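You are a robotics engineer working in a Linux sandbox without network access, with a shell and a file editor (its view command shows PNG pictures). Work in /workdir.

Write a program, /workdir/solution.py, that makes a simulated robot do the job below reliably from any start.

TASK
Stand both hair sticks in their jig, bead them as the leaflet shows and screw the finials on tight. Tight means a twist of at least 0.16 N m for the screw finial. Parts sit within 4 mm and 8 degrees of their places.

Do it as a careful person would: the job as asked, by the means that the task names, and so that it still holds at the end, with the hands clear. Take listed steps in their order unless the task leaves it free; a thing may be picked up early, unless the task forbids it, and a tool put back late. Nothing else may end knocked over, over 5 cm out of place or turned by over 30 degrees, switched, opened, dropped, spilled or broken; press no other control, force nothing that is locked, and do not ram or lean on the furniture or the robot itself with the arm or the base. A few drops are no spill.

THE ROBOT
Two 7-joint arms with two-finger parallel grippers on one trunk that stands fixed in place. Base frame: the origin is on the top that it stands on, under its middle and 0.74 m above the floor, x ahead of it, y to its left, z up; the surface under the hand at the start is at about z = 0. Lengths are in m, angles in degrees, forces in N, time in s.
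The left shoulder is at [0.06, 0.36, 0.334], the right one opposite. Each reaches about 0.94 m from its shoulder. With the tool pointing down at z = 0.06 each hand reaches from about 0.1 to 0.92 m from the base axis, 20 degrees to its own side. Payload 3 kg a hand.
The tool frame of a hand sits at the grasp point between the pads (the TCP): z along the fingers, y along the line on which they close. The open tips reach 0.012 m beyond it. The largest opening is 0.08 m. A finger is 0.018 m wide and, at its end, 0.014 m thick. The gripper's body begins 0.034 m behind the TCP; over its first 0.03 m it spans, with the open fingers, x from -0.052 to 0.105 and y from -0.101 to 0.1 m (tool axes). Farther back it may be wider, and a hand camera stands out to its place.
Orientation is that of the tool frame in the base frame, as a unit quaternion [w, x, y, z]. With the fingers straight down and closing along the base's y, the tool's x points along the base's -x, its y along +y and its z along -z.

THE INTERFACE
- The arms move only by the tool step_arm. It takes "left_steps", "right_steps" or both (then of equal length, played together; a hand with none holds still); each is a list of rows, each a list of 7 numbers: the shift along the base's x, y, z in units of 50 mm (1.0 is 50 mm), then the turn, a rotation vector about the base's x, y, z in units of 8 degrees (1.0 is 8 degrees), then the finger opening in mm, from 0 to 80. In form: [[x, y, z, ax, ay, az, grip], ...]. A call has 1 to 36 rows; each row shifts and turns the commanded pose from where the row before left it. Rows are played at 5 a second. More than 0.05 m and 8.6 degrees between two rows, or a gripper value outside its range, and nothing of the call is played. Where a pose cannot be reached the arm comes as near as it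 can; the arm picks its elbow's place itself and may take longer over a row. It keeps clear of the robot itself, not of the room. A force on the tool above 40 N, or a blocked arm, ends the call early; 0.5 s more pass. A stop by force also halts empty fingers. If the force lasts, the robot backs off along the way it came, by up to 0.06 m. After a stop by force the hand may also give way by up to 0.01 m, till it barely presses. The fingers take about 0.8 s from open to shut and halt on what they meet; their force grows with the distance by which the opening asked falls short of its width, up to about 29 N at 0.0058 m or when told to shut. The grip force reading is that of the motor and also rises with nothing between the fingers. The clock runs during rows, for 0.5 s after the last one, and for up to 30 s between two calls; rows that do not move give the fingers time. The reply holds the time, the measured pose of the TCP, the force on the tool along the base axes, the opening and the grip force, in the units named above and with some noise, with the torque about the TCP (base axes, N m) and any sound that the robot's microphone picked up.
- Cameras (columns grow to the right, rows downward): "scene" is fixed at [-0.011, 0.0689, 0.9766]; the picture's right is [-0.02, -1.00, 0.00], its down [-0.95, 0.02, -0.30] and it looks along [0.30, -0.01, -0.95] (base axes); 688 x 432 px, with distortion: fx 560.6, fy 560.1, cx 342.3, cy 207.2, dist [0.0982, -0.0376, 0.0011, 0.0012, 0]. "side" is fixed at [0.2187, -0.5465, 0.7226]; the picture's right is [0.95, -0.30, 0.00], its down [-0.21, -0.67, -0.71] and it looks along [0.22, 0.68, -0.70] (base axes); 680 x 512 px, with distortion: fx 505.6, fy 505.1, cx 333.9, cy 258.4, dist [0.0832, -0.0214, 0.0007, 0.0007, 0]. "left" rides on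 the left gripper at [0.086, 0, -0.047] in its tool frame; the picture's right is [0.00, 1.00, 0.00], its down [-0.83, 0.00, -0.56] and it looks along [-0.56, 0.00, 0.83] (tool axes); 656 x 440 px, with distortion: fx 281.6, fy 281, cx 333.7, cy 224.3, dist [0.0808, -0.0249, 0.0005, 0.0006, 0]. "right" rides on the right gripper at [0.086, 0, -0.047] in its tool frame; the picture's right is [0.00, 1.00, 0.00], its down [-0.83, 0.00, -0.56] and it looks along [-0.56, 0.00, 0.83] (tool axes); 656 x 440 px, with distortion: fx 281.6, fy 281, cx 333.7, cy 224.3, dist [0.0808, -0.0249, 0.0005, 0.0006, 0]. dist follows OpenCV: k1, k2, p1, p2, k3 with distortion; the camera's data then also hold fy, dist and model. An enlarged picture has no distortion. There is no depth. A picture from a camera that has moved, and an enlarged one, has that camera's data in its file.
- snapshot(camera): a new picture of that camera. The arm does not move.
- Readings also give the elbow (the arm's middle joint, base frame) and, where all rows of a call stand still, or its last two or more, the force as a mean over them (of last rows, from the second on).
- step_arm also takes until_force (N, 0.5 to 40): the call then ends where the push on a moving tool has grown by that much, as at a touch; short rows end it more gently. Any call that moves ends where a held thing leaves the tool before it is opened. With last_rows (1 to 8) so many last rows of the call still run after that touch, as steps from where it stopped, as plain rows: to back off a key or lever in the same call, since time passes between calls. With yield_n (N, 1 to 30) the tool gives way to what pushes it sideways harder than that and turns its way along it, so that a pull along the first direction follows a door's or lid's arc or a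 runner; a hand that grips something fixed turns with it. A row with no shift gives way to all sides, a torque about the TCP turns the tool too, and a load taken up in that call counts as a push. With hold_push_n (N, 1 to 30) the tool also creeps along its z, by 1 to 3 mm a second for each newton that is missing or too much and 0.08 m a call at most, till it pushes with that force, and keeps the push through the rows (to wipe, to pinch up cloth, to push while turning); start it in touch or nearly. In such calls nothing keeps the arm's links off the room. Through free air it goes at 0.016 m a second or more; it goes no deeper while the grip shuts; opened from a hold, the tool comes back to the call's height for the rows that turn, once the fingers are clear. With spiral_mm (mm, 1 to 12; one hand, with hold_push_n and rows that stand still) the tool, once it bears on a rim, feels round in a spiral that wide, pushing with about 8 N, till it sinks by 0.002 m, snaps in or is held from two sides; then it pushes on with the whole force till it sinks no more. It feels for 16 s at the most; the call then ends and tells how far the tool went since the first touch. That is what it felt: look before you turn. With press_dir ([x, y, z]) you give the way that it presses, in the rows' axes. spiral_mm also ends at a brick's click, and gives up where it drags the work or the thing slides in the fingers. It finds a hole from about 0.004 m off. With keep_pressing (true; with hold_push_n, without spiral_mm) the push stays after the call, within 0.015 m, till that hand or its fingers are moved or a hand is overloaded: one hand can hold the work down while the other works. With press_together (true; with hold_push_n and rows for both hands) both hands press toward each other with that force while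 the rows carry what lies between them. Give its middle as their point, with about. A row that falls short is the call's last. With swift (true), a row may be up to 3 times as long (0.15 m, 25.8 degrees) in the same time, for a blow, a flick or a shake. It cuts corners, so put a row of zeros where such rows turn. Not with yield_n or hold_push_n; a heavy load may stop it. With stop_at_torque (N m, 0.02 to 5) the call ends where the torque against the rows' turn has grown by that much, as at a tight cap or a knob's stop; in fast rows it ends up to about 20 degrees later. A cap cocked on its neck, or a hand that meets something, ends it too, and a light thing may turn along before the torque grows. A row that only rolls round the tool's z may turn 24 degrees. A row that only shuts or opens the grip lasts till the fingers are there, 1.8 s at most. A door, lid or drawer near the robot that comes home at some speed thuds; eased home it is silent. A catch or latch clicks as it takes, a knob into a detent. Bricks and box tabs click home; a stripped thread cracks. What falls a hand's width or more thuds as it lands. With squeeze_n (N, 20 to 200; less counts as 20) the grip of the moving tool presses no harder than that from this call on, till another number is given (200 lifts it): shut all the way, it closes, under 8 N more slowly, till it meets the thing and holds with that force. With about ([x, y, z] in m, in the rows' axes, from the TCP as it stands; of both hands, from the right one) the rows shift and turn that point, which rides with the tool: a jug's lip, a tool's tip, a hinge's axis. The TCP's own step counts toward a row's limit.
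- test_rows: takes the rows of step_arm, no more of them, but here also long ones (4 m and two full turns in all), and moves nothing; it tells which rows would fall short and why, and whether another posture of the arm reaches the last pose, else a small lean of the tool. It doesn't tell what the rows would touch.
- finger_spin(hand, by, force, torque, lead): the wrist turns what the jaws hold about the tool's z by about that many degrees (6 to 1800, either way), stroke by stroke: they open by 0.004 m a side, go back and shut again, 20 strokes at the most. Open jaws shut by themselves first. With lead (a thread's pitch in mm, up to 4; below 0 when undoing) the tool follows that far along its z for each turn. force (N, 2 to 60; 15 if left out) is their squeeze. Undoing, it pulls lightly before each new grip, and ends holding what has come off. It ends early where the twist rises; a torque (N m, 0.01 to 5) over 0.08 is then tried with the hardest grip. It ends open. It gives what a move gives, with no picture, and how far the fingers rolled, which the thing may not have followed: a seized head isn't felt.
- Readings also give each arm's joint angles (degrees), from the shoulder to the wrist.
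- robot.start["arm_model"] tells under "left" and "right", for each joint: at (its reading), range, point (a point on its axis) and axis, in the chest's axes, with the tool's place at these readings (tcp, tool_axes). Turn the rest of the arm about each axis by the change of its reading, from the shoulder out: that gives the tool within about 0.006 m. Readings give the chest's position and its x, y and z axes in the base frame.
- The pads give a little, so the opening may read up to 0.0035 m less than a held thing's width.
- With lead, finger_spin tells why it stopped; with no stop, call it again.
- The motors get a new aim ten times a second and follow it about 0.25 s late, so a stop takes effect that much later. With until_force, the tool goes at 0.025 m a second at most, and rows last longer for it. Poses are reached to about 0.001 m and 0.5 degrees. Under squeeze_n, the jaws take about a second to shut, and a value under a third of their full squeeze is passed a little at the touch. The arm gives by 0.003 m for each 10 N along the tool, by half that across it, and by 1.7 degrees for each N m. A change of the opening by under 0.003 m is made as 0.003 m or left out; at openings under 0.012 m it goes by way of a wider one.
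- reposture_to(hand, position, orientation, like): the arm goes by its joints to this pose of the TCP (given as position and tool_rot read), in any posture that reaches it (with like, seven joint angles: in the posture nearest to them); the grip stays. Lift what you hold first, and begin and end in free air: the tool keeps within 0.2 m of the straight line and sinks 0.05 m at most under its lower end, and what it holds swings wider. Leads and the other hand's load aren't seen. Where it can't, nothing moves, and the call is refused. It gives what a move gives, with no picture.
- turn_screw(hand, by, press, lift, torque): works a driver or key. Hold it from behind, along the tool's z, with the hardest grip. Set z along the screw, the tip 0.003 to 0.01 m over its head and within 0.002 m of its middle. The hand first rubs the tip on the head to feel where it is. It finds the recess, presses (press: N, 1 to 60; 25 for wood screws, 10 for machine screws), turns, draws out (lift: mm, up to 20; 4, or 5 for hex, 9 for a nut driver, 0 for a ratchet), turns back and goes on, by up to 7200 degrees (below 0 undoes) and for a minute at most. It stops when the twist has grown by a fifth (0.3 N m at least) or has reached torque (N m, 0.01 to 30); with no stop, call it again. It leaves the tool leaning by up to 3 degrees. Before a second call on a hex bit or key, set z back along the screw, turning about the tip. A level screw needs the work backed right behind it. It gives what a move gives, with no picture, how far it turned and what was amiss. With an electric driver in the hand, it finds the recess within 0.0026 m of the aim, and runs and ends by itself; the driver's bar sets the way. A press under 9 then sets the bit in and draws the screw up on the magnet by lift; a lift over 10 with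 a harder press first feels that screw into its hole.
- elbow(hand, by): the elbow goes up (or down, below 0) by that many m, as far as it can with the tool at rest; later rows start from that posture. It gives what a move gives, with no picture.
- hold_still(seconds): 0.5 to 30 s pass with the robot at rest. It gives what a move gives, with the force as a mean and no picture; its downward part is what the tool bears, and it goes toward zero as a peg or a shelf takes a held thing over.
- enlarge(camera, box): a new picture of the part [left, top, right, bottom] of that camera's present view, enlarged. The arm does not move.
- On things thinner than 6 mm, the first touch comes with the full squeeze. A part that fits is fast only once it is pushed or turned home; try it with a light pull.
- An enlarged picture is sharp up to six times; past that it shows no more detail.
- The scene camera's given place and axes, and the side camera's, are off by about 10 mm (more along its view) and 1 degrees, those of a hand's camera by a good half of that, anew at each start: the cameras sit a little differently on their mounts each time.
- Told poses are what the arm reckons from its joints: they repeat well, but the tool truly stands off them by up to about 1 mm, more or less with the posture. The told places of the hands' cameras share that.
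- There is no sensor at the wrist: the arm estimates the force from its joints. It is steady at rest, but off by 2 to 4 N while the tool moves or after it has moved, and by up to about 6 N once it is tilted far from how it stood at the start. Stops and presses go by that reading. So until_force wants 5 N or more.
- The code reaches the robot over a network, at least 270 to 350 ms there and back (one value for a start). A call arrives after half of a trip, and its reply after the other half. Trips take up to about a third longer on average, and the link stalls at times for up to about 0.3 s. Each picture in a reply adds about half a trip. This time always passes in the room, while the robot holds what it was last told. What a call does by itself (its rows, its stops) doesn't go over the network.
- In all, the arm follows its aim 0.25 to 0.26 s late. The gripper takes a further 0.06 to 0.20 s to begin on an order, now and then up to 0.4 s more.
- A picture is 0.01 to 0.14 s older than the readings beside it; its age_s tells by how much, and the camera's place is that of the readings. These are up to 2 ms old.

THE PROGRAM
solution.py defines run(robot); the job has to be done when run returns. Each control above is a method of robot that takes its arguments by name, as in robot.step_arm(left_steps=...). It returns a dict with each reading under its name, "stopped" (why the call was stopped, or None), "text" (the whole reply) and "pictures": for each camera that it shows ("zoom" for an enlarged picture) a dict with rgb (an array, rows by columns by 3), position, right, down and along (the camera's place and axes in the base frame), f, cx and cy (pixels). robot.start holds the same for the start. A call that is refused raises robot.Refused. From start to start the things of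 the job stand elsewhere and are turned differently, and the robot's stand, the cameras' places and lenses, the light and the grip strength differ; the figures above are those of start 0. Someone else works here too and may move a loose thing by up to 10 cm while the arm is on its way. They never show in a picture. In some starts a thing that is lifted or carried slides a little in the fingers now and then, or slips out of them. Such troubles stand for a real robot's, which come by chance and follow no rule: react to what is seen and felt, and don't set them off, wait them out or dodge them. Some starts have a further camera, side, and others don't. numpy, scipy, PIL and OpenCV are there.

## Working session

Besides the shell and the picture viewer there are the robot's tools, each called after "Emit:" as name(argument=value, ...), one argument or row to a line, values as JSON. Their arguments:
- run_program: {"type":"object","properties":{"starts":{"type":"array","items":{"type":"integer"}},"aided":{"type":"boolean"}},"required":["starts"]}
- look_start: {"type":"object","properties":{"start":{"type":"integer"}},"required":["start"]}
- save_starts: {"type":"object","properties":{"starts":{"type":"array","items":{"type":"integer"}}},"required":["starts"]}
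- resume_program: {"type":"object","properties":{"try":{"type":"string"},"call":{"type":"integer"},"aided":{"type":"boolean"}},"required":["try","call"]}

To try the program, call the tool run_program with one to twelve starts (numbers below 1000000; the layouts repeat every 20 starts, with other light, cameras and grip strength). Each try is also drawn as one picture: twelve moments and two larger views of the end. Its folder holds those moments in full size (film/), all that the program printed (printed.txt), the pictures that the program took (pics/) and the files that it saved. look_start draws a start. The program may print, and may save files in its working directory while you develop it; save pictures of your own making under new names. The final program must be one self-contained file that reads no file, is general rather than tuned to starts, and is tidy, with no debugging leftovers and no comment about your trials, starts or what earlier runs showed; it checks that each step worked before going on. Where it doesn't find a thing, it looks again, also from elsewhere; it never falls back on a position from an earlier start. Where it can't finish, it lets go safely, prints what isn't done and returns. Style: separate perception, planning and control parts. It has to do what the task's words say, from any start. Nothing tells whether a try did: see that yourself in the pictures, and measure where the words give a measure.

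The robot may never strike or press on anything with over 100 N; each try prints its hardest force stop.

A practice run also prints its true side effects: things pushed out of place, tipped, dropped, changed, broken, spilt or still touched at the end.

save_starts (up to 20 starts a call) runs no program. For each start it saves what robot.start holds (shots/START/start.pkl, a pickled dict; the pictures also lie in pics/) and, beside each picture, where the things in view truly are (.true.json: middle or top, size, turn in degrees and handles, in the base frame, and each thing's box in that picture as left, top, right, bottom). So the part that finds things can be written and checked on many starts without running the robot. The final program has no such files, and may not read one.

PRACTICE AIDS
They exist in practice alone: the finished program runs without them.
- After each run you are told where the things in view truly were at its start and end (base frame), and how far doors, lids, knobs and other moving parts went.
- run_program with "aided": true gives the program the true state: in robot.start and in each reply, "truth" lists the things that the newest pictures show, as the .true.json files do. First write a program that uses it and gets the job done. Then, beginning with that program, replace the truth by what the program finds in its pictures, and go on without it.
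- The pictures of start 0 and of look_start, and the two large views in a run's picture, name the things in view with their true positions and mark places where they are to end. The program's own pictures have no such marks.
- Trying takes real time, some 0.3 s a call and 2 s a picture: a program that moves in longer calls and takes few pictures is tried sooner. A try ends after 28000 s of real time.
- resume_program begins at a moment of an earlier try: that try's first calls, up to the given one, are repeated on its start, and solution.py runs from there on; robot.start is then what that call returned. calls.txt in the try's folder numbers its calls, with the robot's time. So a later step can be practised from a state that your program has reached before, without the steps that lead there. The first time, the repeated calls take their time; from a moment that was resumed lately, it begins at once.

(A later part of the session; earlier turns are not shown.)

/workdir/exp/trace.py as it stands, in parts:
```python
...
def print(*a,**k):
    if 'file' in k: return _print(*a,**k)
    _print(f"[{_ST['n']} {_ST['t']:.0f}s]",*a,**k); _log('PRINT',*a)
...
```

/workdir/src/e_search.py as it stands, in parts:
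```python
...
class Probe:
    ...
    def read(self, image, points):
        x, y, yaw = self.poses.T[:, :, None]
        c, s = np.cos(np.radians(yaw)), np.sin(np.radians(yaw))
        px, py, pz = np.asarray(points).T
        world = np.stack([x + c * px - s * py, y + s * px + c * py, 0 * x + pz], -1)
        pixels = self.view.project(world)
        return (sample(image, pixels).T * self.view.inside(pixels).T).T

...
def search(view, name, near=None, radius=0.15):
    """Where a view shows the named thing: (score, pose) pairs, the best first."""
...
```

Emit:
run_program(
  starts=[20,21,23,25,26,28,30,33],
  aided=true,
)

```text
start 20: the program ran to its end; ended at 1074 s after 603 calls; force stops 0; side effects: none; picture: runs/017_start20/film.png
truly, at the start (base frame, m): hair stick middle [0.238, 0.312, 0.025], turned 15.0 degrees; spacer bead middle [0.303, -0.137, 0.024], turned -66.0 degrees; round bead middle [0.236, -0.222, 0.028], turned -66.0 degrees; barrel bead middle [0.239, -0.111, 0.028], turned -66.0 degrees; round bead middle [0.347, -0.117, 0.028], turned -66.0 degrees; spacer bead middle [0.279, -0.202, 0.024], turned -66.0 degrees; hair stick middle [0.287, 0.324, 0.025], turned 15.0 degrees; round bead middle [0.195, -0.131, 0.028], turned -66.0 degrees; barrel bead middle [0.323, -0.183, 0.028], turned -66.0 degrees; barrel bead middle [0.259, -0.157, 0.028], turned -66.0 degrees; round bead middle [0.326, -0.072, 0.028], turned -66.0 degrees; screw finial middle [0.215, -0.176, 0.03], turned 114.0 degrees; screw finial middle [0.367, -0.163, 0.03], turned 114.0 degrees; leaflet middle [0.59, 0.056, 0.133], turned -81.0 degrees; stick rest middle [0.258, 0.334, 0.011], turned -75.0 degrees
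truly, at the end (base frame, m): hair stick middle [0.285, 0.12, 0.102], turned -93.0 degrees; spacer bead middle [0.286, 0.12, 0.129], turned 11.0 degrees; round bead middle [0.286, 0.12, 0.14], turned -7.0 degrees; barrel bead middle [0.285, 0.04, 0.164], turned -71.0 degrees; round bead middle [0.286, 0.12, 0.171], turned -43.0 degrees; spacer bead middle [0.286, 0.12, 0.183], turned 168.0 degrees; hair stick middle [0.285, 0.04, 0.102], turned -92.0 degrees; round bead middle [0.285, 0.04, 0.132], turned -35.0 degrees; barrel bead middle [0.285, 0.04, 0.148], turned -105.0 degrees; barrel bead middle [0.286, 0.12, 0.156], turned -51.0 degrees; round bead middle [0.285, 0.04, 0.179], turned -71.0 degrees; screw finial middle [0.285, 0.04, 0.197], turned 106.0 degrees; screw finial middle [0.285, 0.12, 0.197], turned 127.0 degrees
[83 133s] Trouble at 'stand the left stick': the right arm finds no way there
[84 139s] Trouble at clearing the hands: the right arm finds no way there
[84 139s] Trouble at clearing the hands: the right arm finds no way there
[84 139s] Trouble at 'stand the left stick': the right arm finds no way there
[85 149s] Trouble at clearing the hands: the right hand did not get there: it fell short
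[104 186s] Trouble at 'stand the left stick': the right arm has no free way
[130 241s] Trouble at 'stand the left stick': the left arm cannot reach there
[577 1074s] Both hair sticks are done.
real 1636s cpu 87s

start 21: the program ran to its end; ended at 670 s after 377 calls; force stops 0; side effects: none; picture: runs/017_start21/film.png
truly, at the start (base frame, m): hair stick middle [0.244, 0.275, 0.025], turned 1.0 degrees; spacer bead middle [0.164, -0.193, 0.024], turned -113.0 degrees; round bead middle [0.056, -0.201, 0.028], turned -113.0 degrees; barrel bead middle [0.14, -0.128, 0.028], turned -113.0 degrees; round bead middle [0.208, -0.212, 0.028], turned -113.0 degrees; spacer bead middle [0.1, -0.22, 0.024], turned -113.0 degrees; hair stick middle [0.294, 0.276, 0.025], turned 1.0 degrees; round bead middle [0.096, -0.109, 0.028], turned -113.0 degrees; barrel bead middle [0.145, -0.239, 0.028], turned -113.0 degrees; barrel bead middle [0.12, -0.174, 0.028], turned -113.0 degrees; round bead middle [0.228, -0.166, 0.028], turned -113.0 degrees; screw finial middle [0.076, -0.155, 0.03], turned 67.0 degrees; screw finial middle [0.189, -0.258, 0.03], turned 67.0 degrees; leaflet middle [0.537, 0.141, 0.133], turned -85.0 degrees; stick rest middle [0.268, 0.293, 0.011], turned -89.0 degrees
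truly, at the end (base frame, m): hair stick middle [0.235, 0.07, 0.102], turned -81.0 degrees; spacer bead middle [0.164, -0.193, 0.024], turned -113.0 degrees; round bead middle [0.056, -0.201, 0.028], turned -113.0 degrees; barrel bead middle [0.14, -0.128, 0.028], turned -113.0 degrees; round bead middle [0.208, -0.212, 0.028], turned -113.0 degrees; spacer bead middle [0.1, -0.22, 0.024], turned -113.0 degrees; hair stick middle [0.235, -0.009, 0.102], turned -90.0 degrees; round bead middle [0.096, -0.109, 0.028], turned -113.0 degrees; barrel bead middle [0.145, -0.239, 0.028], turned -113.0 degrees; barrel bead middle [0.12, -0.174, 0.028], turned -113.0 degrees; round bead middle [0.228, -0.166, 0.028], turned -113.0 degrees; screw finial middle [0.076, -0.155, 0.03], turned 67.0 degrees; screw finial middle [0.189, -0.258, 0.03], turned 67.0 degrees
[103 159s] Trouble at 'stand the left stick': the left arm has no free way
[160 264s] Trouble at 'stand the left stick': cannot find a stick
[214 366s] Trouble at 'stand the left stick': cannot find a stick
[267 464s] Trouble at 'stand the left stick': cannot find a stick
[321 560s] Trouble at 'stand the left stick': cannot find a stick
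[375 665s] Trouble at 'stand the left stick': cannot find a stick
[377 670s] Not done: stand the left stick; thread a red round bead on the right stick; thread a gold spacer bead on the left stick; thread a yellow barrel bead on the right stick; thread a teal round bead on the left stick; thread a white barrel bead on the right stick; thread a white barrel bead on the left stick; thread a purple round bead on the right stick; thread a red round bead on the left stick; thread a gold spacer bead on the left stick; screw a finial on the right stick; screw a finial on the left stick
real 786s cpu 127s

start 23: the program ran to its end; ended at 657 s after 390 calls; force stops 0; side effects: none; picture: runs/017_start23/film.png
truly, at the start (base frame, m): hair stick middle [0.326, 0.241, 0.025], turned 2.0 degrees; spacer bead middle [0.296, -0.175, 0.024], turned -104.0 degrees; round bead middle [0.191, -0.201, 0.028], turned -104.0 degrees; barrel bead middle [0.261, -0.115, 0.028], turned -104.0 degrees; round bead middle [0.343, -0.187, 0.028], turned -104.0 degrees; spacer bead middle [0.237, -0.212, 0.024], turned -104.0 degrees; hair stick middle [0.376, 0.243, 0.025], turned 2.0 degrees; round bead middle [0.215, -0.104, 0.028], turned -104.0 degrees; barrel bead middle [0.284, -0.224, 0.028], turned -104.0 degrees; barrel bead middle [0.249, -0.164, 0.028], turned -104.0 degrees; round bead middle [0.355, -0.138, 0.028], turned -104.0 degrees; screw finial middle [0.203, -0.152, 0.03], turned 76.0 degrees; screw finial middle [0.331, -0.235, 0.03], turned 76.0 degrees; leaflet middle [0.55, 0.121, 0.133], turned -85.0 degrees; stick rest middle [0.351, 0.259, 0.011], turned -88.0 degrees; bead board middle [0.273, -0.169, 0.013], turned -104.0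 degrees
truly, at the end (base frame, m): hair stick middle [0.235, -0.01, 0.102], turned -81.0 degrees; spacer bead middle [0.296, -0.175, 0.024], turned -104.0 degrees; round bead middle [0.191, -0.201, 0.028], turned -104.0 degrees; barrel bead middle [0.261, -0.115, 0.028], turned -104.0 degrees; round bead middle [0.343, -0.187, 0.028], turned -104.0 degrees; spacer bead middle [0.237, -0.212, 0.024], turned -104.0 degrees; hair stick middle [0.235, 0.07, 0.102], turned -90.0 degrees; round bead middle [0.215, -0.104, 0.028], turned -104.0 degrees; barrel bead middle [0.284, -0.224, 0.028], turned -104.0 degrees; barrel bead middle [0.249, -0.164, 0.028], turned -104.0 degrees; round bead middle [0.355, -0.138, 0.028], turned -104.0 degrees; screw finial middle [0.203, -0.152, 0.03], turned 76.0 degrees; screw finial middle [0.331, -0.235, 0.03], turned 76.0 degrees
[110 166s] Trouble at 'stand the left stick': the left arm has no free way
[167 267s] Trouble at 'stand the left stick': cannot find a stick
[222 365s] Trouble at 'stand the left stick': cannot find a stick
[277 460s] Trouble at 'stand the left stick': cannot find a stick
[331 552s] Trouble at 'stand the left stick': cannot find a stick
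[387 649s] Trouble at 'stand the left stick': cannot find a stick
[390 657s] Not done: stand the left stick; thread a red round bead on the right stick; thread a gold spacer bead on the left stick; thread a yellow barrel bead on the right stick; thread a teal round bead on the left stick; thread a white barrel bead on the right stick; thread a white barrel bead on the left stick; thread a purple round bead on the right stick; thread a red round bead on the left stick; thread a gold spacer bead on the left stick; screw a finial on the right stick; screw a finial on the left stick
real 840s cpu 147s

start 25: the program ran to its end; ended at 1130 s after 597 calls; force stops 0; side effects: none; picture: runs/017_start25/film.png
truly, at the start (base frame, m): hair stick middle [0.103, 0.145, 0.025], turned 3.0 degrees; spacer bead middle [0.296, -0.168, 0.024], turned -80.0 degrees; round bead middle [0.21, -0.235, 0.028], turned -80.0 degrees; barrel bead middle [0.239, -0.128, 0.028], turned -80.0 degrees; round bead middle [0.343, -0.159, 0.028], turned -80.0 degrees; spacer bead middle [0.257, -0.226, 0.024], turned -80.0 degrees; hair stick middle [0.153, 0.148, 0.025], turned 3.0 degrees; round bead middle [0.192, -0.136, 0.028], turned -80.0 degrees; barrel bead middle [0.305, -0.217, 0.028], turned -80.0 degrees; barrel bead middle [0.248, -0.177, 0.028], turned -80.0 degrees; round bead middle [0.334, -0.11, 0.028], turned -80.0 degrees; screw finial middle [0.201, -0.185, 0.03], turned 100.0 degrees; screw finial middle [0.352, -0.208, 0.03], turned 100.0 degrees; leaflet middle [0.471, 0.162, 0.133], turned -83.0 degrees; snap pearl middle [0.347, -0.45, 0.027], turned 90.0 degrees; pearl board middle [0.347, -0.5, 0.012], turned -90.0 degrees
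truly, at the end (base frame, m): hair stick middle [0.235, 0.07, 0.102], turned -90.0 degrees; spacer bead middle [0.235, 0.07, 0.183], turned 158.0 degrees; round bead middle [0.235, 0.07, 0.14], turned 14.0 degrees; barrel bead middle [0.235, 0.07, 0.156], turned 153.0 degrees; round bead middle [0.233, -0.01, 0.132], turned -85.0 degrees; spacer bead middle [0.235, 0.071, 0.129], turned -73.0 degrees; hair stick middle [0.234, -0.01, 0.102], turned -90.0 degrees; round bead middle [0.235, 0.07, 0.171], turned 155.0 degrees; barrel bead middle [0.233, -0.01, 0.148], turned -86.0 degrees; barrel bead middle [0.233, -0.01, 0.164], turned -57.0 degrees; round bead middle [0.232, -0.01, 0.179], turned -56.0 degrees; screw finial middle [0.235, 0.07, 0.197], turned 156.0 degrees; screw finial middle [0.233, -0.01, 0.197], turned 78.0 degrees
[595 1130s] Both hair sticks are done.
real 1741s cpu 96s

start 26: the program ran to its end; ended at 487 s after 270 calls; force stops 0; side effects: none; picture: runs/017_start26/film.png
truly, at the start (base frame, m): hair stick middle [0.186, 0.739, 0.025], turned 15.0 degrees; spacer bead middle [0.314, 0.246, 0.024], turned -75.0 degrees; round bead middle [0.234, 0.173, 0.028], turned -75.0 degrees; barrel bead middle [0.254, 0.282, 0.028], turned -75.0 degrees; round bead middle [0.36, 0.259, 0.028], turned -75.0 degrees; spacer bead middle [0.28, 0.186, 0.024], turned -75.0 degrees; hair stick middle [0.234, 0.751, 0.025], turned 15.0 degrees; round bead middle [0.208, 0.27, 0.028], turned -75.0 degrees; barrel bead middle [0.327, 0.198, 0.028], turned -75.0 degrees; barrel bead middle [0.267, 0.234, 0.028], turned -75.0 degrees; round bead middle [0.347, 0.307, 0.028], turned -75.0 degrees; screw finial middle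 [0.221, 0.222, 0.03], turned 105.0 degrees; screw finial middle [0.373, 0.211, 0.03], turned 105.0 degrees; leaflet middle [0.572, 0.434, 0.133], turned -103.0 degrees; snap pearl middle [0.397, 0.0, 0.027], turned 90.0 degrees; snap pearl middle [0.397, -0.05, 0.027], turned 90.0 degrees
truly, at the end (base frame, m): hair stick middle [0.285, 0.52, 0.102], turned -90.0 degrees; spacer bead middle [0.314, 0.246, 0.024], turned -75.0 degrees; round bead middle [0.382, 0.76, 0.008], turned 149.0 degrees; barrel bead middle [0.254, 0.282, 0.028], turned -75.0 degrees; round bead middle [0.284, 0.44, 0.133], turned 162.0 degrees; spacer bead middle [0.285, 0.52, 0.129], turned -167.0 degrees; hair stick middle [0.285, 0.44, 0.102], turned -89.0 degrees; round bead middle [0.208, 0.27, 0.028], turned -75.0 degrees; barrel bead middle [0.285, 0.439, 0.148], turned 134.0 degrees; barrel bead middle [0.267, 0.234, 0.028], turned -75.0 degrees; round bead middle [0.347, 0.307, 0.028], turned -75.0 degrees; screw finial middle [0.221, 0.222, 0.03], turned 105.0 degrees; screw finial middle [0.373, 0.211, 0.03], turned 105.0 degrees
[201 357s] Trouble at 'thread a teal round bead on the left stick': the left arm finds no way there
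[202 362s] Trouble at clearing the hands: the left hand did not get there: it fell short
[220 396s] Trouble at 'thread a teal round bead on the left stick': cannot find a teal round bead
[230 415s] Trouble at 'thread a teal round bead on the left stick': cannot find a teal round bead
[240 436s] Trouble at 'thread a teal round bead on the left stick': cannot find a teal round bead
[250 456s] Trouble at 'thread a teal round bead on the left stick': cannot find a teal round bead
[260 476s] Trouble at 'thread a teal round bead on the left stick': cannot find a teal round bead
[263 486s] Not done: thread a teal round bead on the left stick; thread a white barrel bead on the right stick; thread a white barrel bead on the left stick; thread a purple round bead on the right stick; thread a red round bead on the left stick; thread a gold spacer bead on the left stick; screw a finial on the right stick; screw a finial on the left stick
real 599s cpu 59s

start 28: the program ran to its end; ended at 611 s after 358 calls; force stops 0; side effects: none; picture: runs/017_start28/film.png
truly, at the start (base frame, m): hair stick middle [0.202, 0.141, 0.025], turned 21.0 degrees; spacer bead middle [0.341, -0.282, 0.024], turned -108.0 degrees; round bead middle [0.234, -0.299, 0.028], turned -108.0 degrees; barrel bead middle [0.311, -0.219, 0.028], turned -108.0 degrees; round bead middle [0.386, -0.297, 0.028], turned -108.0 degrees; spacer bead middle [0.279, -0.314, 0.024], turned -108.0 degrees; hair stick middle [0.248, 0.159, 0.025], turned 21.0 degrees; round bead middle [0.266, -0.204, 0.028], turned -108.0 degrees; barrel bead middle [0.325, -0.329, 0.028], turned -108.0 degrees; barrel bead middle [0.295, -0.266, 0.028], turned -108.0 degrees; round bead middle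 [0.402, -0.249, 0.028], turned -108.0 degrees; screw finial middle [0.25, -0.251, 0.03], turned 72.0 degrees; screw finial middle [0.37, -0.344, 0.03], turned 72.0 degrees; leaflet middle [0.56, 0.078, 0.133], turned -84.0 degrees; snap pearl middle [0.397, -0.5, 0.027], turned 90.0 degrees; bead board middle [0.318, -0.274, 0.013], turned -108.0 degrees
truly, at the end (base frame, m): hair stick middle [0.285, 0.021, 0.102], turned -90.0 degrees; spacer bead middle [0.407, -0.085, 0.004], turned -164.0 degrees; round bead middle [0.285, 0.02, 0.14], turned -73.0 degrees; barrel bead middle [0.285, 0.02, 0.156], turned -77.0 degrees; round bead middle [0.286, 0.02, 0.171], turned -99.0 degrees; spacer bead middle [0.285, 0.02, 0.129], turned -82.0 degrees; hair stick middle [0.285, -0.059, 0.102], turned -90.0 degrees; round bead middle [0.284, -0.059, 0.133], turned -119.0 degrees; barrel bead middle [0.285, -0.059, 0.148], turned -108.0 degrees; barrel bead middle [0.284, -0.059, 0.164], turned -126.0 degrees; round bead middle [0.285, -0.06, 0.18], turned -112.0 degrees; screw finial middle [0.25, -0.251, 0.03], turned 71.0 degrees; screw finial middle [0.37, -0.344, 0.03], turned 71.0 degrees
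[142 233s] Trouble at 'thread a gold spacer bead on the left stick': the left arm was stopped on its way: stopped (left hand): the held thing left the tool; the commanded pose is now the measured one
[143 236s] Trouble at clearing the hands: the left hand is empty
[303 486s] Trouble at 'thread a gold spacer bead on the left stick': cannot find a gold spacer bead
[313 508s] Trouble at 'thread a gold spacer bead on the left stick': cannot find a gold spacer bead
[324 531s] Trouble at 'thread a gold spacer bead on the left stick': cannot find a gold spacer bead
[334 552s] Trouble at 'thread a gold spacer bead on the left stick': cannot find a gold spacer bead
[345 577s] Trouble at 'thread a gold spacer bead on the left stick': cannot find a gold spacer bead
[355 599s] Trouble at 'thread a gold spacer bead on the left stick': cannot find a gold spacer bead
[358 611s] Not done: thread a gold spacer bead on the left stick; screw a finial on the right stick; screw a finial on the left stick
real 802s cpu 79s

start 30: the program ran to its end; ended at 1006 s after 553 calls; force stops 0; side effects: none; picture: runs/017_start30/film.png
truly, at the start (base frame, m): hair stick middle [0.249, 0.265, 0.025], turned 17.0 degrees; spacer bead middle [0.263, -0.168, 0.024], turned -105.0 degrees; round bead middle [0.158, -0.191, 0.028], turned -105.0 degrees; barrel bead middle [0.23, -0.107, 0.028], turned -105.0 degrees; round bead middle [0.31, -0.18, 0.028], turned -105.0 degrees; spacer bead middle [0.204, -0.204, 0.024], turned -105.0 degrees; hair stick middle [0.297, 0.279, 0.025], turned 17.0 degrees; round bead middle [0.184, -0.095, 0.028], turned -105.0 degrees; barrel bead middle [0.25, -0.216, 0.028], turned -105.0 degrees; barrel bead middle [0.217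, -0.155, 0.028], turned -105.0 degrees; round bead middle [0.323, -0.132, 0.028], turned -105.0 degrees; screw finial middle [0.171, -0.143, 0.03], turned 75.0 degrees; screw finial middle [0.297, -0.229, 0.03], turned 75.0 degrees; leaflet middle [0.553, 0.142, 0.133], turned -102.0 degrees; stick rest middle [0.268, 0.288, 0.011], turned -73.0 degrees; snap pearl middle [0.397, -0.4, 0.027], turned 90.0 degrees
truly, at the end (base frame, m): hair stick middle [0.286, 0.12, 0.102], turned -90.0 degrees; spacer bead middle [0.286, 0.12, 0.183], turned -69.0 degrees; round bead middle [0.286, 0.12, 0.14], turned 38.0 degrees; barrel bead middle [0.285, 0.121, 0.156], turned -104.0 degrees; round bead middle [0.286, 0.042, 0.132], turned -109.0 degrees; spacer bead middle [0.285, 0.12, 0.129], turned -68.0 degrees; hair stick middle [0.285, 0.041, 0.102], turned -91.0 degrees; round bead middle [0.286, 0.12, 0.171], turned -46.0 degrees; barrel bead middle [0.286, 0.042, 0.148], turned -81.0 degrees; barrel bead middle [0.286, 0.043, 0.164], turned -103.0 degrees; round bead middle [0.286, 0.043, 0.179], turned -83.0 degrees; screw finial middle [0.42, -0.199, 0.01], turned -45.0 degrees; screw finial middle [0.285, 0.043, 0.197], turned 46.0 degrees
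[85 143s] Trouble at 'stand the left stick': the left arm has no free way
[478 856s] Trouble at 'screw a finial on the right stick': the finial does not come tight
[501 895s] Trouble at 'screw a finial on the right stick': cannot make out the gold finial and the rod's tip
[520 932s] Trouble at 'screw a finial on the right stick': cannot find a gold finial
[530 952s] Trouble at 'screw a finial on the right stick': cannot find a gold finial
[540 972s] Trouble at 'screw a finial on the right stick': cannot find a gold finial
[550 995s] Trouble at 'screw a finial on the right stick': cannot find a gold finial
[553 1006s] Not done: screw a finial on the right stick; screw a finial on the left stick
real 1361s cpu 87s

start 33: the program ran to its end; ended at 871 s after 466 calls; force stops 0; side effects: none; picture: runs/017_start33/film.png
truly, at the start (base frame, m): hair stick middle [0.22, 0.291, 0.025], turned -2.0 degrees; spacer bead middle [0.215, -0.116, 0.024], turned -69.0 degrees; round bead middle [0.143, -0.196, 0.028], turned -69.0 degrees; barrel bead middle [0.152, -0.086, 0.028], turned -69.0 degrees; round bead middle [0.259, -0.099, 0.028], turned -69.0 degrees; spacer bead middle [0.187, -0.179, 0.024], turned -69.0 degrees; hair stick middle [0.27, 0.289, 0.025], turned -2.0 degrees; round bead middle [0.107, -0.103, 0.028], turned -69.0 degrees; barrel bead middle [0.232, -0.162, 0.028], turned -69.0 degrees; barrel bead middle [0.17, -0.133, 0.028], turned -69.0 degrees; round bead middle [0.242, -0.052, 0.028], turned -69.0 degrees; screw finial middle [0.125, -0.15, 0.03], turned 111.0 degrees; screw finial middle [0.277, -0.145, 0.03], turned 111.0 degrees; leaflet middle [0.563, 0.18, 0.133], turned -81.0 degrees; stick rest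 middle [0.246, 0.307, 0.011], turned -92.0 degrees; snap pearl middle [0.397, -0.4, 0.027], turned 90.0 degrees
truly, at the end (base frame, m): hair stick middle [0.285, 0.04, 0.102], turned -91.0 degrees; spacer bead middle [0.285, 0.12, 0.129], turned -77.0 degrees; round bead middle [0.285, 0.12, 0.14], turned 100.0 degrees; barrel bead middle [0.285, 0.041, 0.164], turned -71.0 degrees; round bead middle [0.285, 0.121, 0.171], turned -111.0 degrees; spacer bead middle [0.285, 0.121, 0.183], turned 129.0 degrees; hair stick middle [0.285, 0.12, 0.102], turned -93.0 degrees; round bead middle [0.285, 0.04, 0.132], turned -3.0 degrees; barrel bead middle [0.285, 0.041, 0.148], turned -37.0 degrees; barrel bead middle [0.285, 0.12, 0.156], turned 11.0 degrees; round bead middle [0.285, 0.041, 0.179], turned -76.0 degrees; screw finial middle [0.285, 0.041, 0.197], turned 141.0 degrees; screw finial middle [0.285, 0.12, 0.197], turned 159.0 degrees
[466 870s] Both hair sticks are done.
real 1213s cpu 59s
```

```bash
cd /workdir && python3 - <<'E'
import re,glob
for f in sorted(glob.glob('runs/017_*/trace.txt')):
    L=open(f).read().split('\n'); print(f, sum('REFUSED' in l for l in L))
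for s in (20,26):
    L=open(f'runs/017_start{s}/trace.txt').read().split('\n')
    i=next(i for i,l in enumerate(L) if 'REFUSED' in l)
    for l in L[i-3:i+16]: print(re.sub(r'(\d\.\d\d\d)\d+',r'\1',re.sub(r'(\d\d\.)\d+',r'\1',l))[:210])
    print()
E
```

```text
runs/017_start20/trace.txt 26
runs/017_start21/trace.txt 0
runs/017_start23/trace.txt 0
runs/017_start25/trace.txt 2
runs/017_start26/trace.txt 7
runs/017_start28/trace.txt 0
runs/017_start30/trace.txt 0
runs/017_start33/trace.txt 0
[ 82  130.]  . r step stand_stick/take_stick (247. 266. 45.) g3.0 F [1.4, 2.5, 1.7] Mz 0.34
[ 83  132.]  . r step stand_stick/take_stick (247. 266. 145.) g3.0 F [1.8, 2.5, 1.7] Mz 0.22
[ 83  132.] to_stand right  way right cost 0.45 n 4 p (289. 120. 229.) z [-0.84 -0.21 -0.5 ] j [  52.   33.   -1.   92.   33.  106. -149.] 0.1s
[ 83  132.] REFUSED reposture_to it found no way there; nothing moved [66., 21., -9.804, 95., -79., 22., -95.] [0.467, 0.296, 0.400]
[ 83  132.] REFUSED reposture_to it found no way there; nothing moved [66., 23., -9.978, 92., -81., 19., -96.] [0.471, 0.309, 0.404]
[ 83  132.] REFUSED reposture_to it found no way there; nothing moved [69., 21., -11., 98., -82., 20., -107.] [0.449, 0.294, 0.365]
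[ 83  132.] REFUSED reposture_to it found no way there; nothing moved [73., 23., -16., 97., -78., 25., -102.] [0.468, 0.286, 0.352]
[ 83  132.] REFUSED reposture_to it found no way there; nothing moved [66., 25., -8.090, 96., -82., 25., -100.] [0.458, 0.299, 0.336]
[ 83  132.] REFUSED reposture_to it found no way there; nothing moved [68., 21., -12., 95., -86., 21., -91.] [0.469, 0.295, 0.404]
[ 83  132.] PRINT Trouble at 'stand the left stick': the right arm finds no way there
[ 84  138.]  . r step clear_hands/back_off (247. 265. 225.) g3.0 F [1.4, 2.6, 1.9] Mz 0.27
[ 84  138.] to_lay right  way right cost 1.30 n 2 p (420. 359. 105.) z [ 0.5   0.2  -0.84] j [  65.   54.   -0.   76.  -43.   32. -129.] 0.4s
[ 84  138.] REFUSED reposture_to it found no way there; nothing moved [75., 44., -12., 82., -91., -0.212, -99.] [0.315, 0.404, 0.214]
[ 84  138.] REFUSED reposture_to it found no way there; nothing moved [62., 39., -9.485, 87., -78., 9.942, -102.] [0.482, 0.326, 0.246]
[ 84  138.] REFUSED reposture_to it found no way there; nothing moved [69., 40., -6.500, 81., -82., 9.061, -112.] [0.374, 0.405, 0.272]
[ 84  138.] REFUSED reposture_to it found no way there; nothing moved [76., 51., -20., 76., -84., 2.744, -113.] [0.396, 0.398, 0.187]
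[ 84  138.] REFUSED reposture_to it found no way there; nothing moved [71., 47., -6.733, 82., -82., 9.429, -110.] [0.340, 0.399, 0.168]
[ 84  138.] REFUSED reposture_to it found no way there; nothing moved [74., 40., -11., 78., -95., 14., -100.] [0.378, 0.416, 0.309]
[ 84  138.] PRINT Trouble at clearing the hands: the right arm finds no way there

[150  256.]  . l step take/set_grip (278. 187. 30.) g14. F [-0.8, -1.4, 2.0] Mz 0.22
[151  259.]  . l step thread_bead/take_part (279. 187. 102.) g14. F [1.2, -1.8, 1.5] Mz -0.04
[151  259.] to_thread left  way left cost 3.00 n 4 p (297. 499. 228.) z [-0.18 -0.11 -0.98] j [-96. -75.  66. 160.  54.  92. -48.] 0.2s
[151  259.] REFUSED reposture_to it found no way there; nothing moved [-68., -16., 68., 143., 115., 10., -7.196] [0.562, 0.428, 0.269]
[152  264.]  . l repo travel/follow (483. 400. 159.) g14. F [0.0, -2.0, -0.2] Mz 0.12
[153  266.]  . l repo travel/follow (451. 674. 274.) g14. F [1.4, -1.6, 0.2] Mz 0.04
[154  268.]  . l repo travel/follow (431. 558. 263.) g14. F [0.7, -1.6, 1.4] Mz 0.11
[155  270.]  . l repo travel/follow (297. 499. 228.) g14. F [1.6, -1.9, 2.4] Mz 0.01
[156  271.]  . l step thread_bead/set_on_rod (297. 499. 228.) g14. F [1.4, -2.2, 2.4] Mz -0.01
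[158  273.]  . l step set_on_rod/look_twice (271. 542. 228.) g14. F [1.9, -1.6, 2.2] Mz 0.01
[159  273.] find_rod_tip [157, 159] sup 0.90 p (284. 520. 195.) z [0. 0. 1.] yaw 0.0 0.3s
[160  273.] find_held_part gold spacer bead [160] sup 0.95 p (-0.1 -0.1 10.) z [ 0.208 -0.    -0.978] yaw -180. 0.2s
[161  277.]  . l step thread_bead/set_on_rod (285. 521. 208.) g14. F [0.7, -0.2, 1.0] Mz 0.09
[162  279.]  . l step thread_bead/set_on_rod (286. 521. 198.) g14. F [1.1, -1.8, 3.8] Mz 0.1
[163  281.]  . l step attempt/thread_bead (285. 521. 171.) g14. F [2.3, 0.5, 3.7] Mz 0.12
[164  282.]  . l step release/set_grip (285. 521. 171.) g30. F [2.3, 0.5, 3.7] Mz 0.11
[165  284.]  . l step attempt/thread_bead (285. 521. 235.) g30. F [1.1, -1.0, 1.0] Mz -0.05
[166  284.] find_part gold spacer bead [166] sup 0.81 p (284. 520. 126.) z [-0.  0.  1.] yaw 0.0 0.0s
[166  284.] ===== thread a yellow barrel bead on the right stick
```

```bash
cd /workdir && cat > tv.py <<'E'
import re,sys,glob
f=sorted(glob.glob(f'/workdir/runs/{sys.argv[1]}*/trace.txt'))[0]; a,b=int(sys.argv[2]),int(sys.argv[3]); mode=sys.argv[4] if len(sys.argv)>4 else ''
for l in open(f):
    m=re.match(r'\[ *(\d+)',l)
    if not m or not a<=int(m[1])<=b: continue
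    if 's' in mode and ' . ' in l and 'stopped' not in l: continue
    l=re.sub(r'(\d\.\d\d\d)\d+',r'\1',l.rstrip()); l=re.sub(r'stops so far: .*? N','',l); l=re.sub(' +',' ',l)
    l=l.replace('the force on the tool changed by as much as was asked','FORCE').replace('; the commanded pose is now the measured one','')
    print(l[:int(sys.argv[5]) if len(sys.argv)>5 else 170])
E
python3 tv.py 017_start20 71 81; python3 tv.py 017_start20 85 106 | grep -v REFUSED; python3 tv.py 017_start26 196 203;  python3 tv.py 017_start25 0 999 | grep -B3 -A2 REFUSED
```

```text
[ 71 111.8] . l repo travel/follow (357.1 360.4 601.2) g80.2 F [-0.9, 0.1, -0.1] Mz -0.11
[ 71 111.8] ===== stand the left stick
[ 71 111.8] to_take_for_standing way right cost 2.19 n 2 p (247.8 265.9 120.4) z [ 0.08 0.54 -0.84] j [ 73. 40. -10. 94. -135. -20. -80.]; (214.4 400.0 25.1) yaw 14.5; St
[ 72 114.0] . r step take_stick/set_grip (316.3 39.4 214.7) g23.9 F [1.0, -1.2, 0.5] Mz -0.23
[ 73 116.0] . r repo travel/follow (420.2 95.9 149.5) g23.9 F [0.9, -2.1, -0.5] Mz -0.09
[ 74 118.0] . r repo travel/follow (419.3 277.4 186.5) g23.9 F [2.0, 2.2, 0.5] Mz 0.16
[ 75 120.1] . r repo travel/follow (341.8 344.3 190.3) g23.9 F [1.3, 1.8, 2.3] Mz 0.32
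[ 76 122.1] . r repo travel/follow (248.0 266.0 120.4) g23.9 F [2.2, 1.0, 2.7] Mz 0.28
[ 77 123.1] . r step stand_stick/take_stick (248.0 266.0 120.4) g23.9 F [2.3, 1.8, 1.7] Mz 0.31
[ 78 123.1] find [78] sup 0.78 p (214.4 400.3 24.1) z [ 0.25 -0.968 -0.002] yaw 14.5 0.1s
[ 79 125.3] . r step stand_stick/take_stick (247.6 266.6 55.4) g23.9 F [2.0, 0.5, 0.2] Mz 0.41
[ 80 127.4] . r step stand_stick/take_stick (247.8 266.4 30.0) g23.9 F [1.7, 1.4, 1.3] Mz 0.39
[ 81 129.0] . r step take/set_grip (247.8 266.5 30.1) g3.0 F [1.8, 1.4, 1.5] Mz 0.39
[ 85 148.7] . r step clear_hands/back_off (247.4 265.3 259.4) g3.0 F [0.5, 0.9, 2.9] Mz 0.13 right hand out of reach, approached as far as the arm can: row 5 (row 5: join
[ 85 148.7] PRINT Trouble at clearing the hands: the right hand did not get there: it fell short
[ 85 148.7] to_lay right way right cost 1.30 n 2 p (420.0 359.2 105.0) z [ 0.5 0.2 -0.84] j [ 66. 54. -1. 76. -43. 32. -129.] 0.4s
[ 86 152.1] . r repo travel/follow (304.6 335.4 233.8) g3.0 F [2.1, 1.8, 2.7] Mz 0.58
[ 87 154.2] . r repo travel/follow (445.9 301.8 183.6) g3.0 F [3.0, 3.4, 0.8] Mz 0.48
[ 88 156.3] . r repo travel/follow (419.7 359.7 104.5) g3.0 F [0.8, 1.6, 0.1] Mz 0.27
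[ 89 157.4] . r step put_away/lay_down (419.9 359.7 104.7) g3.0 F [1.1, 1.4, 0.0] Mz 0.29
[ 90 159.0] . r step put_away/lay_down (420.0 358.8 35.7) g3.0 F [2.4, 0.3, 0.8] Mz 0.28
[ 91 161.7] . r step put_away/lay_down (420.0 359.1 20.1) g3.0 F [2.1, 2.0, 0.9] Mz 0.33
[ 92 163.2] . r step release/set_grip (420.0 359.1 20.1) g14.8 F [2.1, 1.8, 1.2] Mz 0.35
[ 93 164.8] . r step put_away/lay_down (420.2 359.3 101.2) g14.8 F [1.5, 1.3, 1.4] Mz 0.18
[ 94 167.0] . r repo travel/follow (620.7 85.5 397.7) g14.8 F [0.6, 0.7, -2.1] Mz 0.14
[ 95 169.2] . r repo travel/follow (537.8 -222.6 584.8) g14.8 F [-1.3, -1.7, 0.0] Mz 0.0
[ 96 171.3] . r repo travel/follow (356.8 -359.9 601.6) g14.8 F [2.8, 0.4, -1.2] Mz 0.05
[ 96 171.3] to_look way right cost 0.34 n 2 p (274.3 275.3 212.6) z [-0.49 0.28 -0.83] j [ 64. 28. 0. 100. 42. 57. 69.] 0.6s
[ 97 173.9] . r repo travel/follow (467.1 -23.2 462.8) g14.8 F [1.2, -0.3, 1.2] Mz 0.11
[ 98 175.9] . r repo travel/follow (273.8 275.7 212.6) g14.8 F [-0.7, -1.8, 1.2] Mz -0.09
[ 99 176.9] . r step stand_stick/find_sticks (274.2 275.6 212.6) g14.8 F [-0.4, -1.8, 0.8] Mz -0.11
[100 176.9] search rest [100] 0.2s
[100 176.9] search stick [100] 0.990; (448.0 388.3 0.0) yaw -135.0; 0.861; (434.0 371.3 0.0) yaw -136.0 0.8s
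[102 180.7] . r step find_sticks/look_twice (314.3 344.5 213.0) g14.8 F [1.5, -0.3, 0.9] Mz -0.08
[103 180.7] find_lying_stick [101, 103] sup 0.69 p (519.2 453.8 2.6) z [-0.712 -0.701 0.04 ] yaw 44.7 1.9s
[103 180.7] to_take_for_standing way right cost 2.75 n 2 p (399.2 335.7 105.9) z [ 0.33 0.33 -0.89] j [-150. -59. -136. 85. -78. 39. -115.]; (519.2 453.8 2.6) yaw 44.7; S
[104 185.6] . r step take_stick/set_grip (314.2 344.5 212.7) g23.9 F [1.5, -0.5, 0.9] Mz -0.08
[104 185.6] PRINT Trouble at 'stand the left stick': the right arm has no free way
[105 188.7] . r step release/set_grip (314.2 344.6 212.6) g30.0 F [1.3, -0.5, 1.2] Mz -0.09
[106 190.9] . r step clear_hands/back_off (313.7 344.5 269.5) g30.0 F [0.6, -2.6, 0.9] Mz -0.15
[196 349.1] . l repo travel/follow (233.8 174.9 67.7) g30.0 F [1.9, -2.3, 0.9] Mz -0.02
[197 350.2] . l step thread_bead/take_part (234.2 174.8 67.4) g30.0 F [2.2, -2.1, 1.5] Mz -0.05
[198 350.2] find_part teal round bead [198] sup 0.94 p (233.8 173.6 21.0) z [-0. 0. 1.] yaw -0.0 0.0s
[199 353.2] . l step thread_bead/take_part (233.8 174.3 32.4) g30.0 F [0.7, -1.7, 1.1] Mz 0.11
[200 354.8] . l step take/set_grip (233.8 174.3 32.4) g16.5 F [0.7, -1.7, 1.2] Mz 0.11
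[201 356.8] . l step thread_bead/take_part (234.0 174.4 104.4) g16.5 F [-0.2, -0.6, 0.2] Mz 0.04
[201 356.8] to_thread left way left cost 2.86 n 4 p (297.1 499.2 231.3) z [-0.18 -0.1 -0.98] j [ 34. -73. -65. 161. -52. 90. 46.] 0.3s
[201 356.8] REFUSED reposture_to it found no way there; nothing moved [30.527, -19.704, -23.036, 157.081, -114.614, 15.598, -68.664] [0.481, 0.257, 0.253]
[201 356.8] REFUSED reposture_to it found no way there; nothing moved [31.922, -18.012, -19.017, 155.258, -119.217, 11.277, -79.964] [0.469, 0.209, 0.254]
[201 356.8] REFUSED reposture_to it found no way there; nothing moved [32.673, -14.083, -23.253, 155.220, -118.851, 4.957, -81.242] [0.455, 0.216, 0.224]
[201 356.8] REFUSED reposture_to it found no way there; nothing moved [34.325, -16.320, -18.369, 152.888, -117.173, 12.153, -76.194] [0.479, 0.188, 0.262]
[201 356.8] REFUSED reposture_to it found no way there; nothing moved [41.742, -28.910, -26.309, 154.223, -94.035, 34.976, -39.328] [0.515, 0.260, 0.340]
[201 356.8] REFUSED reposture_to it found no way there; nothing moved [27.142, -14.290, -23.101, 156.253, -119.557, 8.222, -75.427] [0.466, 0.265, 0.217]
[201 356.8] PRINT Trouble at 'thread a teal round bead on the left stick': the left arm finds no way there
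[202 361.9] . l step clear_hands/back_off (233.5 173.9 177.4) g16.5 F [2.0, -2.6, 0.3] Mz -0.02 left hand out of reach, approached as far as the arm can: row 8 (row 8: jo
[202 361.9] PRINT Trouble at clearing the hands: the left hand did not get there: it fell short
[202 361.9] to_lay left way left cost 0.46 n 2 p (380.0 760.6 105.0) z [ 0.1 0.18 -0.98] j [ -51. 16. -1. 142. -8. 10. -164.] 0.8s
[203 364.8] . l repo travel/follow (353.5 210.4 189.9) g16.5 F [0.9, -1.8, 0.0] Mz 0.09
[348 608.5] . r step take/set_grip (295.3 -167.7 30.9) g14.8 F [0.4, -0.6, -0.1] Mz -0.07
[349 610.5] . r step thread_bead/take_part (295.0 -168.3 103.0) g14.8 F [-0.6, -1.5, 0.2] Mz -0.21
[349 610.5] to_thread right way right cost 1.40 n 4 p (222.3 92.4 230.2) z [ 0. 0. -1.] j [ 71. -3. -1. 139. -0. 44. -140.] 0.3s
[349 610.5] REFUSED reposture_to it found no way there; nothing moved [58.893, -15.622, -38.358, 95.502, -103.866, 5.336, -147.890] [0.621, -0.150, 0.802]
[349 610.5] REFUSED reposture_to it found no way there; nothing moved [30.561, -15.875, -35.842, 139.740, -109.632, 8.770, -131.199] [0.592, -0.350, 0.359]
[350 617.2] . r repo travel/follow (486.3 -172.3 193.7) g14.8 F [-1.1, -1.9, -1.0] Mz -0.06
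[351 619.7] . r repo travel/follow (499.1 -388.7 267.4) g14.8 F [-0.5, -1.2, 0.4] Mz -0.15
```

```bash
cd /workdir && for s in 30 20 33 25; do echo == $s; python3 - $s <<'E'
import re,sys
out=[]
for l in open(f'runs/017_start{sys.argv[1]}/trace.txt'):
    if '=====' in l and 'screw' in l: out.append('\n'+l[:12])
    if 'to_screw' in l: out.append(l[12:130]+'\n')
    m=re.search(r'drive +(-?[\d.]+)',l)
    if m: out.append(('S' if 'stopped' in prev else '')+f'{float(m[1]):.2f}')
    if 'regrip/set_grip' in l and ' g1' in l: out.append('|'+re.search(r'Mz (\S+)',l)[1]+'|')
    prev=l
print(' '.join(out))
E
done
```

```text
== 30

[332  551.4]  to_screw left  way left cost 1.03 n 11 p (286.0 15.4 231.3) z [ 0. -0. -1.] j [ 57. -15.  -1. 151.  -0.  43.  57.] 0.
 0.01 |-0.01| -0.10 |-0.17| S-0.05 -0.06 |0.03| -0.04 |-0.13| -0.19 |-0.04| -0.03 |-0.11| -0.02 |-0.08| -0.10 |-0.02| -0.07 |0.04| S-0.04 S-0.06 S-0.03 0.07 |-0.03| S-0.05 S-0.10 S-0.04 S-0.02 S-0.03 S-0.10 S0.01 S0.11 0.17 0.09 0.09 S-0.11 S0.02 -0.09 |-0.08| S-0.09 S-0.03 S0.08 S-0.01 S-0.01 S-0.02 S-0.10 S-0.11 S-0.14 S-0.16 S-0.05 S-0.07 S-0.01 0.02 |-0.1| S-0.10 S-0.13 S-0.08 S-0.02 S-0.01 S-0.17 S-0.07 S-0.04 S-0.17 S-0.06 S0.09 -0.05 |-0.17| S-0.17 S0.04 S0.08 S-0.02 -0.01 |-0.06| S0.00 S0.00 S-0.14 S0.00 S-0.04 S0.03 0.08 |-0.15| S-0.13 S-0.11 S0.03 S0.07 S-0.08 S-0.08 S-0.01 S0.04 S0.02 S0.10 |-0.13| S-0.05 S0.08 S0.10 S0.11  to_screw left  way left cost 1.02 n 11 p (285.0 15.4 231.7) z [ 0.  0. -1.] j [ 58. -15.  -1. 151.  -0.  43.  57.] 1.

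== 20

[405  682.9]  to_screw left  way left cost 1.01 n 11 p (272.8 19.2 232.0) z [ 0.  0. -1.] j [ 79. -18. -22. 153.  -9.  44.  35.] 0.
 -0.10 |-0.19| S0.02 -0.01 |-0.18| S0.11 0.07 |0.02| -0.01 |-0.2| S0.04 0.11 |-0.19| S0.12 0.15 |-0.21| 0.07 |-0.18| S0.04 -0.01 |-0.17| S0.09 -0.03 |-0.15| S0.19 0.19 0.21 0.29 0.29 0.11 0.27 0.34 0.40 
[479  860.0]  to_screw right  way right cost 0.74 n 11 p (275.2 142.1 230.5) z [-0. -0. -1.] j [  66.    7.    0.  126.    0.   47.
 -0.13 |0.08| -0.07 |-0.02| -0.09 |0.07| 0.07 |-0.06| S0.05 -0.05 |0.11| -0.03 |-0.01| S0.04 -0.04 |-0.12| S-0.00 0.02 |0.05| 0.09 |0.04| S0.07 S0.01 S-0.04 S-0.04 S-0.03 S-0.03 S-0.07 S0.07 S0.10 0.20 |0.13| -0.02 -0.04 0.27 0.13 0.16 0.03 S-0.08 S-0.09 S0.06 S0.13 0.16 0.10 0.12 0.08 0.10 0.39 0.27 0.14 0.14 0.28
== 33

[307  507.3]  to_screw left  way left cost 1.08 n 11 p (285.3 15.0 231.6) z [ 0.  0. -1.] j [ 57. -15.  -0. 151.  -0.  43.  57.] 0.
 0.10 |0.03| -0.01 |-0.03| S-0.03 S-0.01 0.02 |0.1| 0.12 |-0.21| S0.11 0.05 |0.01| 0.07 |0.03| S0.27 |-0.03| -0.01 0.07 0.03 0.02 |0.01| S0.25 |0.06| 0.01 S0.06 S0.02 S0.02 S0.07 S0.17 0.29 0.32 0.15 0.28 
[381  676.4]  to_screw left  way left cost 1.98 n 11 p (285.5 94.4 231.1) z [-0. -0. -1.] j [ 49. -27.   1. 162.   1.  45.  49.] 0.
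 -0.04 |-0.03| 0.09 |0.08| 0.03 |0.01| 0.14 |0.01| 0.05 |-0.14| S0.14 -0.10 |0.01| 0.00 |-0.08| S-0.02 0.04 |-0.01| S0.14 |-0.01| 0.13 0.13 0.16 0.07 S0.19 0.24 0.02 S0.10 S-0.02 S0.02 S0.08 S0.01 S-0.02 S0.14 0.13 0.00 0.27 |-0.08| 0.07 0.05 0.42
== 25

[364  637.3]  to_screw left  way left cost 0.88 n 11 p (235.1 -34.2 231.2) z [ 0. -0. -1.] j [ 66. -11.  -0. 148.  -0.  43.  66.] 0
 -0.01 |0.06| S0.03 0.05 |0.06| S0.06 0.04 |0.14| -0.10 |0.06| S-0.04 S0.12 |0.25| 0.00 |0.14| 0.09 |0.21| 0.02 |0.18| 0.03 |0.07| S0.00 S0.04 S0.05 S0.07 S0.01 S0.18 0.10 0.18 0.08 S-0.07 S0.06 0.06 |0.06| S0.05 S0.08 S-0.13 S-0.03 S0.17 0.29 0.20 0.07 S-0.12 S0.03 S0.04 S0.06 S-0.04 S0.00 S0.13 |0.25| -0.07 S-0.07 S-0.01 S-0.05 S0.03 S-0.07 S0.05 |0.03| S-0.04 S-0.07 S0.06 S-0.09 S0.08 S-0.01 S0.05 S0.15 0.00 0.06 0.14 0.06 |0.01| -0.01 S-0.04 S0.15 0.10 S0.01 S0.10 0.23 0.14 0.14 -0.01 0.09 0.14 0.14 0.04 0.07 0.07 |0.08| -0.06 S-0.03 S0.12 0.20 0.19 0.20 0.12 0.09 0.28 
[513  941.5]  to_screw left  way left cost 1.87 n 11 p (235.6 45.8 231.9) z [-0.  0. -1.] j [ 46. -25.  16. 160.   9.  45.  54.] 0.
 -0.01 |0.04| S0.04 0.00 |0.08| -0.03 |-0.07| S0.05 0.01 |0.04| -0.03 |0.12| 0.07 |0.06| 0.01 |0.16| -0.09 |0.05| 0.05 |-0.08| S0.09 S0.14 0.17 0.04 0.07 S0.04 S0.14 0.17 0.09 S0.23 |0.09| 0.17 0.13 0.27 0.28 0.09 0.16 0.26
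```

```bash
cd /workdir && ls runs | tr '\n' ' '; echo; grep -il "spin" runs/01[1-4]*/printed.txt; grep -i -E "spin|twist|rolled" runs/01[1-4]*/printed.txt | cut -c1-330 | head -12; grep -h -o -E "(sound|heard|thud|crack|click)[^;]{0,60}" runs/017*/trace.txt | sort | uniq -c | head
```

```text
002_start1 003_start0 004_start0 005_start1 005_start2 005_start3 005_start4 006_start0 007_start15 008_start0 009_start13 010_start2 011_start2 012_start2 013_start2 014_start2 015_start2 016_start2 016_start5 017_start20 017_start21 017_start23 017_start25 017_start26 017_start28 017_start30 017_start33 
runs/011_start2/printed.txt: spun 8.8 t 502.8 stop the twist at the wrist rose  p [285.2  21.5 196.1] F [-0.6  0.7 -1.7] M [-0.06, -0.17, -0.04] g 29.3 0.1
      1 heard: thud stopped (left hand): the held thing left the tool
```

```bash
cd /workdir && python3 tv.py 017_start28 135 150 x 260; python3 tv.py 017_start21 98 104; python3 tv.py 017_start20 126 131
```

```text
[135 221.1] . l step thread_bead/take_part (341.0 -280.8 65.6) g30.2 F [1.3, -1.0, 1.8] Mz -0.03
[136 221.1] find_part gold spacer bead [136] sup 0.98 p (341.1 -281.1 21.7) z [0. 0. 1.] yaw -0.0 0.1s
[137 224.1] . l step thread_bead/take_part (341.1 -281.0 31.6) g30.2 F [1.3, 1.5, 2.1] Mz -0.06
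[138 225.5] . l step take/set_grip (341.1 -281.0 31.7) g14.5 F [1.3, 1.5, 2.1] Mz -0.06
[139 227.5] . l step thread_bead/take_part (341.3 -280.7 104.4) g14.5 F [0.6, -0.9, -0.8] Mz -0.12
[139 227.5] to_thread left way left cost 1.44 n 4 p (260.1 22.6 229.4) z [-0. 0. -1.] j [ 59. -18. -0. 155. -0. 43. -31.] 0.3s
[140 229.5] . l repo travel/follow (401.7 -186.7 225.4) g14.5 F [0.1, -2.1, 0.6] Mz 0.04
[141 231.2] . l repo travel/follow (422.6 -66.7 310.0) g14.5 F [-1.4, -0.3, 0.2] Mz -0.01
[142 232.7] . l repo travel/follow (379.7 -51.3 291.1) g0.0 F [0.6, -1.7, 0.2] Mz 0.04 heard: thud stopped (left hand): the held thing left the tool
[142 232.7] PRINT Trouble at 'thread a gold spacer bead on the left stick': the left arm was stopped on its way: stopped (left hand): the held thing left the tool
[142 232.7] to_lay left way left cost 1.11 n 2 p (540.0 -260.9 105.0) z [ 0. -0. -1.] j [ 64. 63. -22. 55. 22. 64. -166.] 0.4s
[143 235.5] . l repo travel/follow (298.4 -317.2 285.2) g0.0 F [1.0, 0.6, -0.5] Mz -0.07
[143 235.5] PRINT Trouble at clearing the hands: the left hand is empty
[144 237.7] . l repo travel/follow (500.0 24.8 504.0) g0.0 F [0.1, -0.9, 1.3] Mz -0.09
[145 239.8] . l repo travel/follow (357.4 359.8 601.1) g0.0 F [0.1, 1.6, -0.5] Mz -0.05
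[145 239.8] to_look way left cost 0.23 n 2 p (281.0 -225.3 182.0) z [ 0. 0.11 -0.99] j [ 69. 26. 1. 104. -3. 56. -18.] 0.7s
[146 242.2] . l repo travel/follow (433.5 193.4 525.4) g0.0 F [0.5, 1.6, 1.4] Mz -0.09
[147 244.7] . l repo travel/follow (438.9 -36.1 383.1) g0.0 F [1.0, 0.2, 0.5] Mz -0.1
[148 247.2] . l repo travel/follow (281.8 -224.9 182.2) g0.0 F [-0.5, -0.4, 1.9] Mz 0.04
[149 248.2] . l step _rb2/read_board (281.8 -224.9 182.2) g0.0 F [-0.4, -0.3, 1.9] Mz 0.04
[150 248.2] search board [150] 0.966; (320.0 -272.0 0.0) yaw 72.0 0.2s
[ 98 152.5] . r step insert_stick/lower_stick (242.1 70.8 148.4) g2.7 F [-2.6, 2.0, -0.3] Mz 0.53 stopped in row 14 (right hand): FORCE; the commanded pose now lies on th
[ 99 153.9] . r step release/set_grip (242.1 70.8 148.3) g29.6 F [-2.9, 2.5, -2.2] Mz 0.54
[100 156.3] . r step stand_stick/insert_stick (275.2 70.1 208.0) g29.6 F [-1.8, 3.3, -3.9] Mz 0.23
[102 158.6] . l step check_standing/look_twice (334.1 210.2 159.0) g80.0 F [-1.7, -0.4, 1.6] Mz 0.27
[103 158.6] find [101, 103] sup 0.93 p (235.3 70.1 10.6) z [0.001 0.009 1. ] yaw 95.4 0.2s
[103 158.6] PRINT Trouble at 'stand the left stick': the left arm has no free way
[104 162.7] . l step clear_hands/back_off (334.4 210.2 238.1) g80.0 F [-1.1, 1.1, 0.5] Mz 0.19
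[126 231.2] . r repo travel/follow (381.9 244.4 197.9) g2.3 F [2.1, -2.7, -2.2] Mz 0.1
[127 233.2] . r repo travel/follow (325.4 117.8 324.2) g2.3 F [2.1, -2.5, -2.8] Mz 0.04
[128 235.3] . r repo travel/follow (284.2 126.2 260.4) g2.3 F [1.8, -5.3, -4.0] Mz -0.14
[129 236.3] . r step stand_stick/insert_stick (284.3 126.2 260.4) g2.3 F [1.8, -5.2, -4.1] Mz -0.15
[129 236.3] to_watch left None 3.0s
[130 240.6] . l step insert_stick/set_grip (357.6 360.0 601.2) g80.2 F [-0.4, 0.2, 0.1] Mz -0.19
[130 240.6] PRINT Trouble at 'stand the left stick': the left arm cannot reach there
[131 241.8] . r step clear_hands/back_off (284.4 125.9 269.8) g2.3 F [1.7, -4.4, -5.3] Mz -0.24
[131 241.8] to_lay right way right cost 0.31 n 2 p (420.0 399.2 105.0) z [ 0.34 0.33 -0.88] j [ 65. 60. 0. 66. -21. 28. -143.] 0.4s
```

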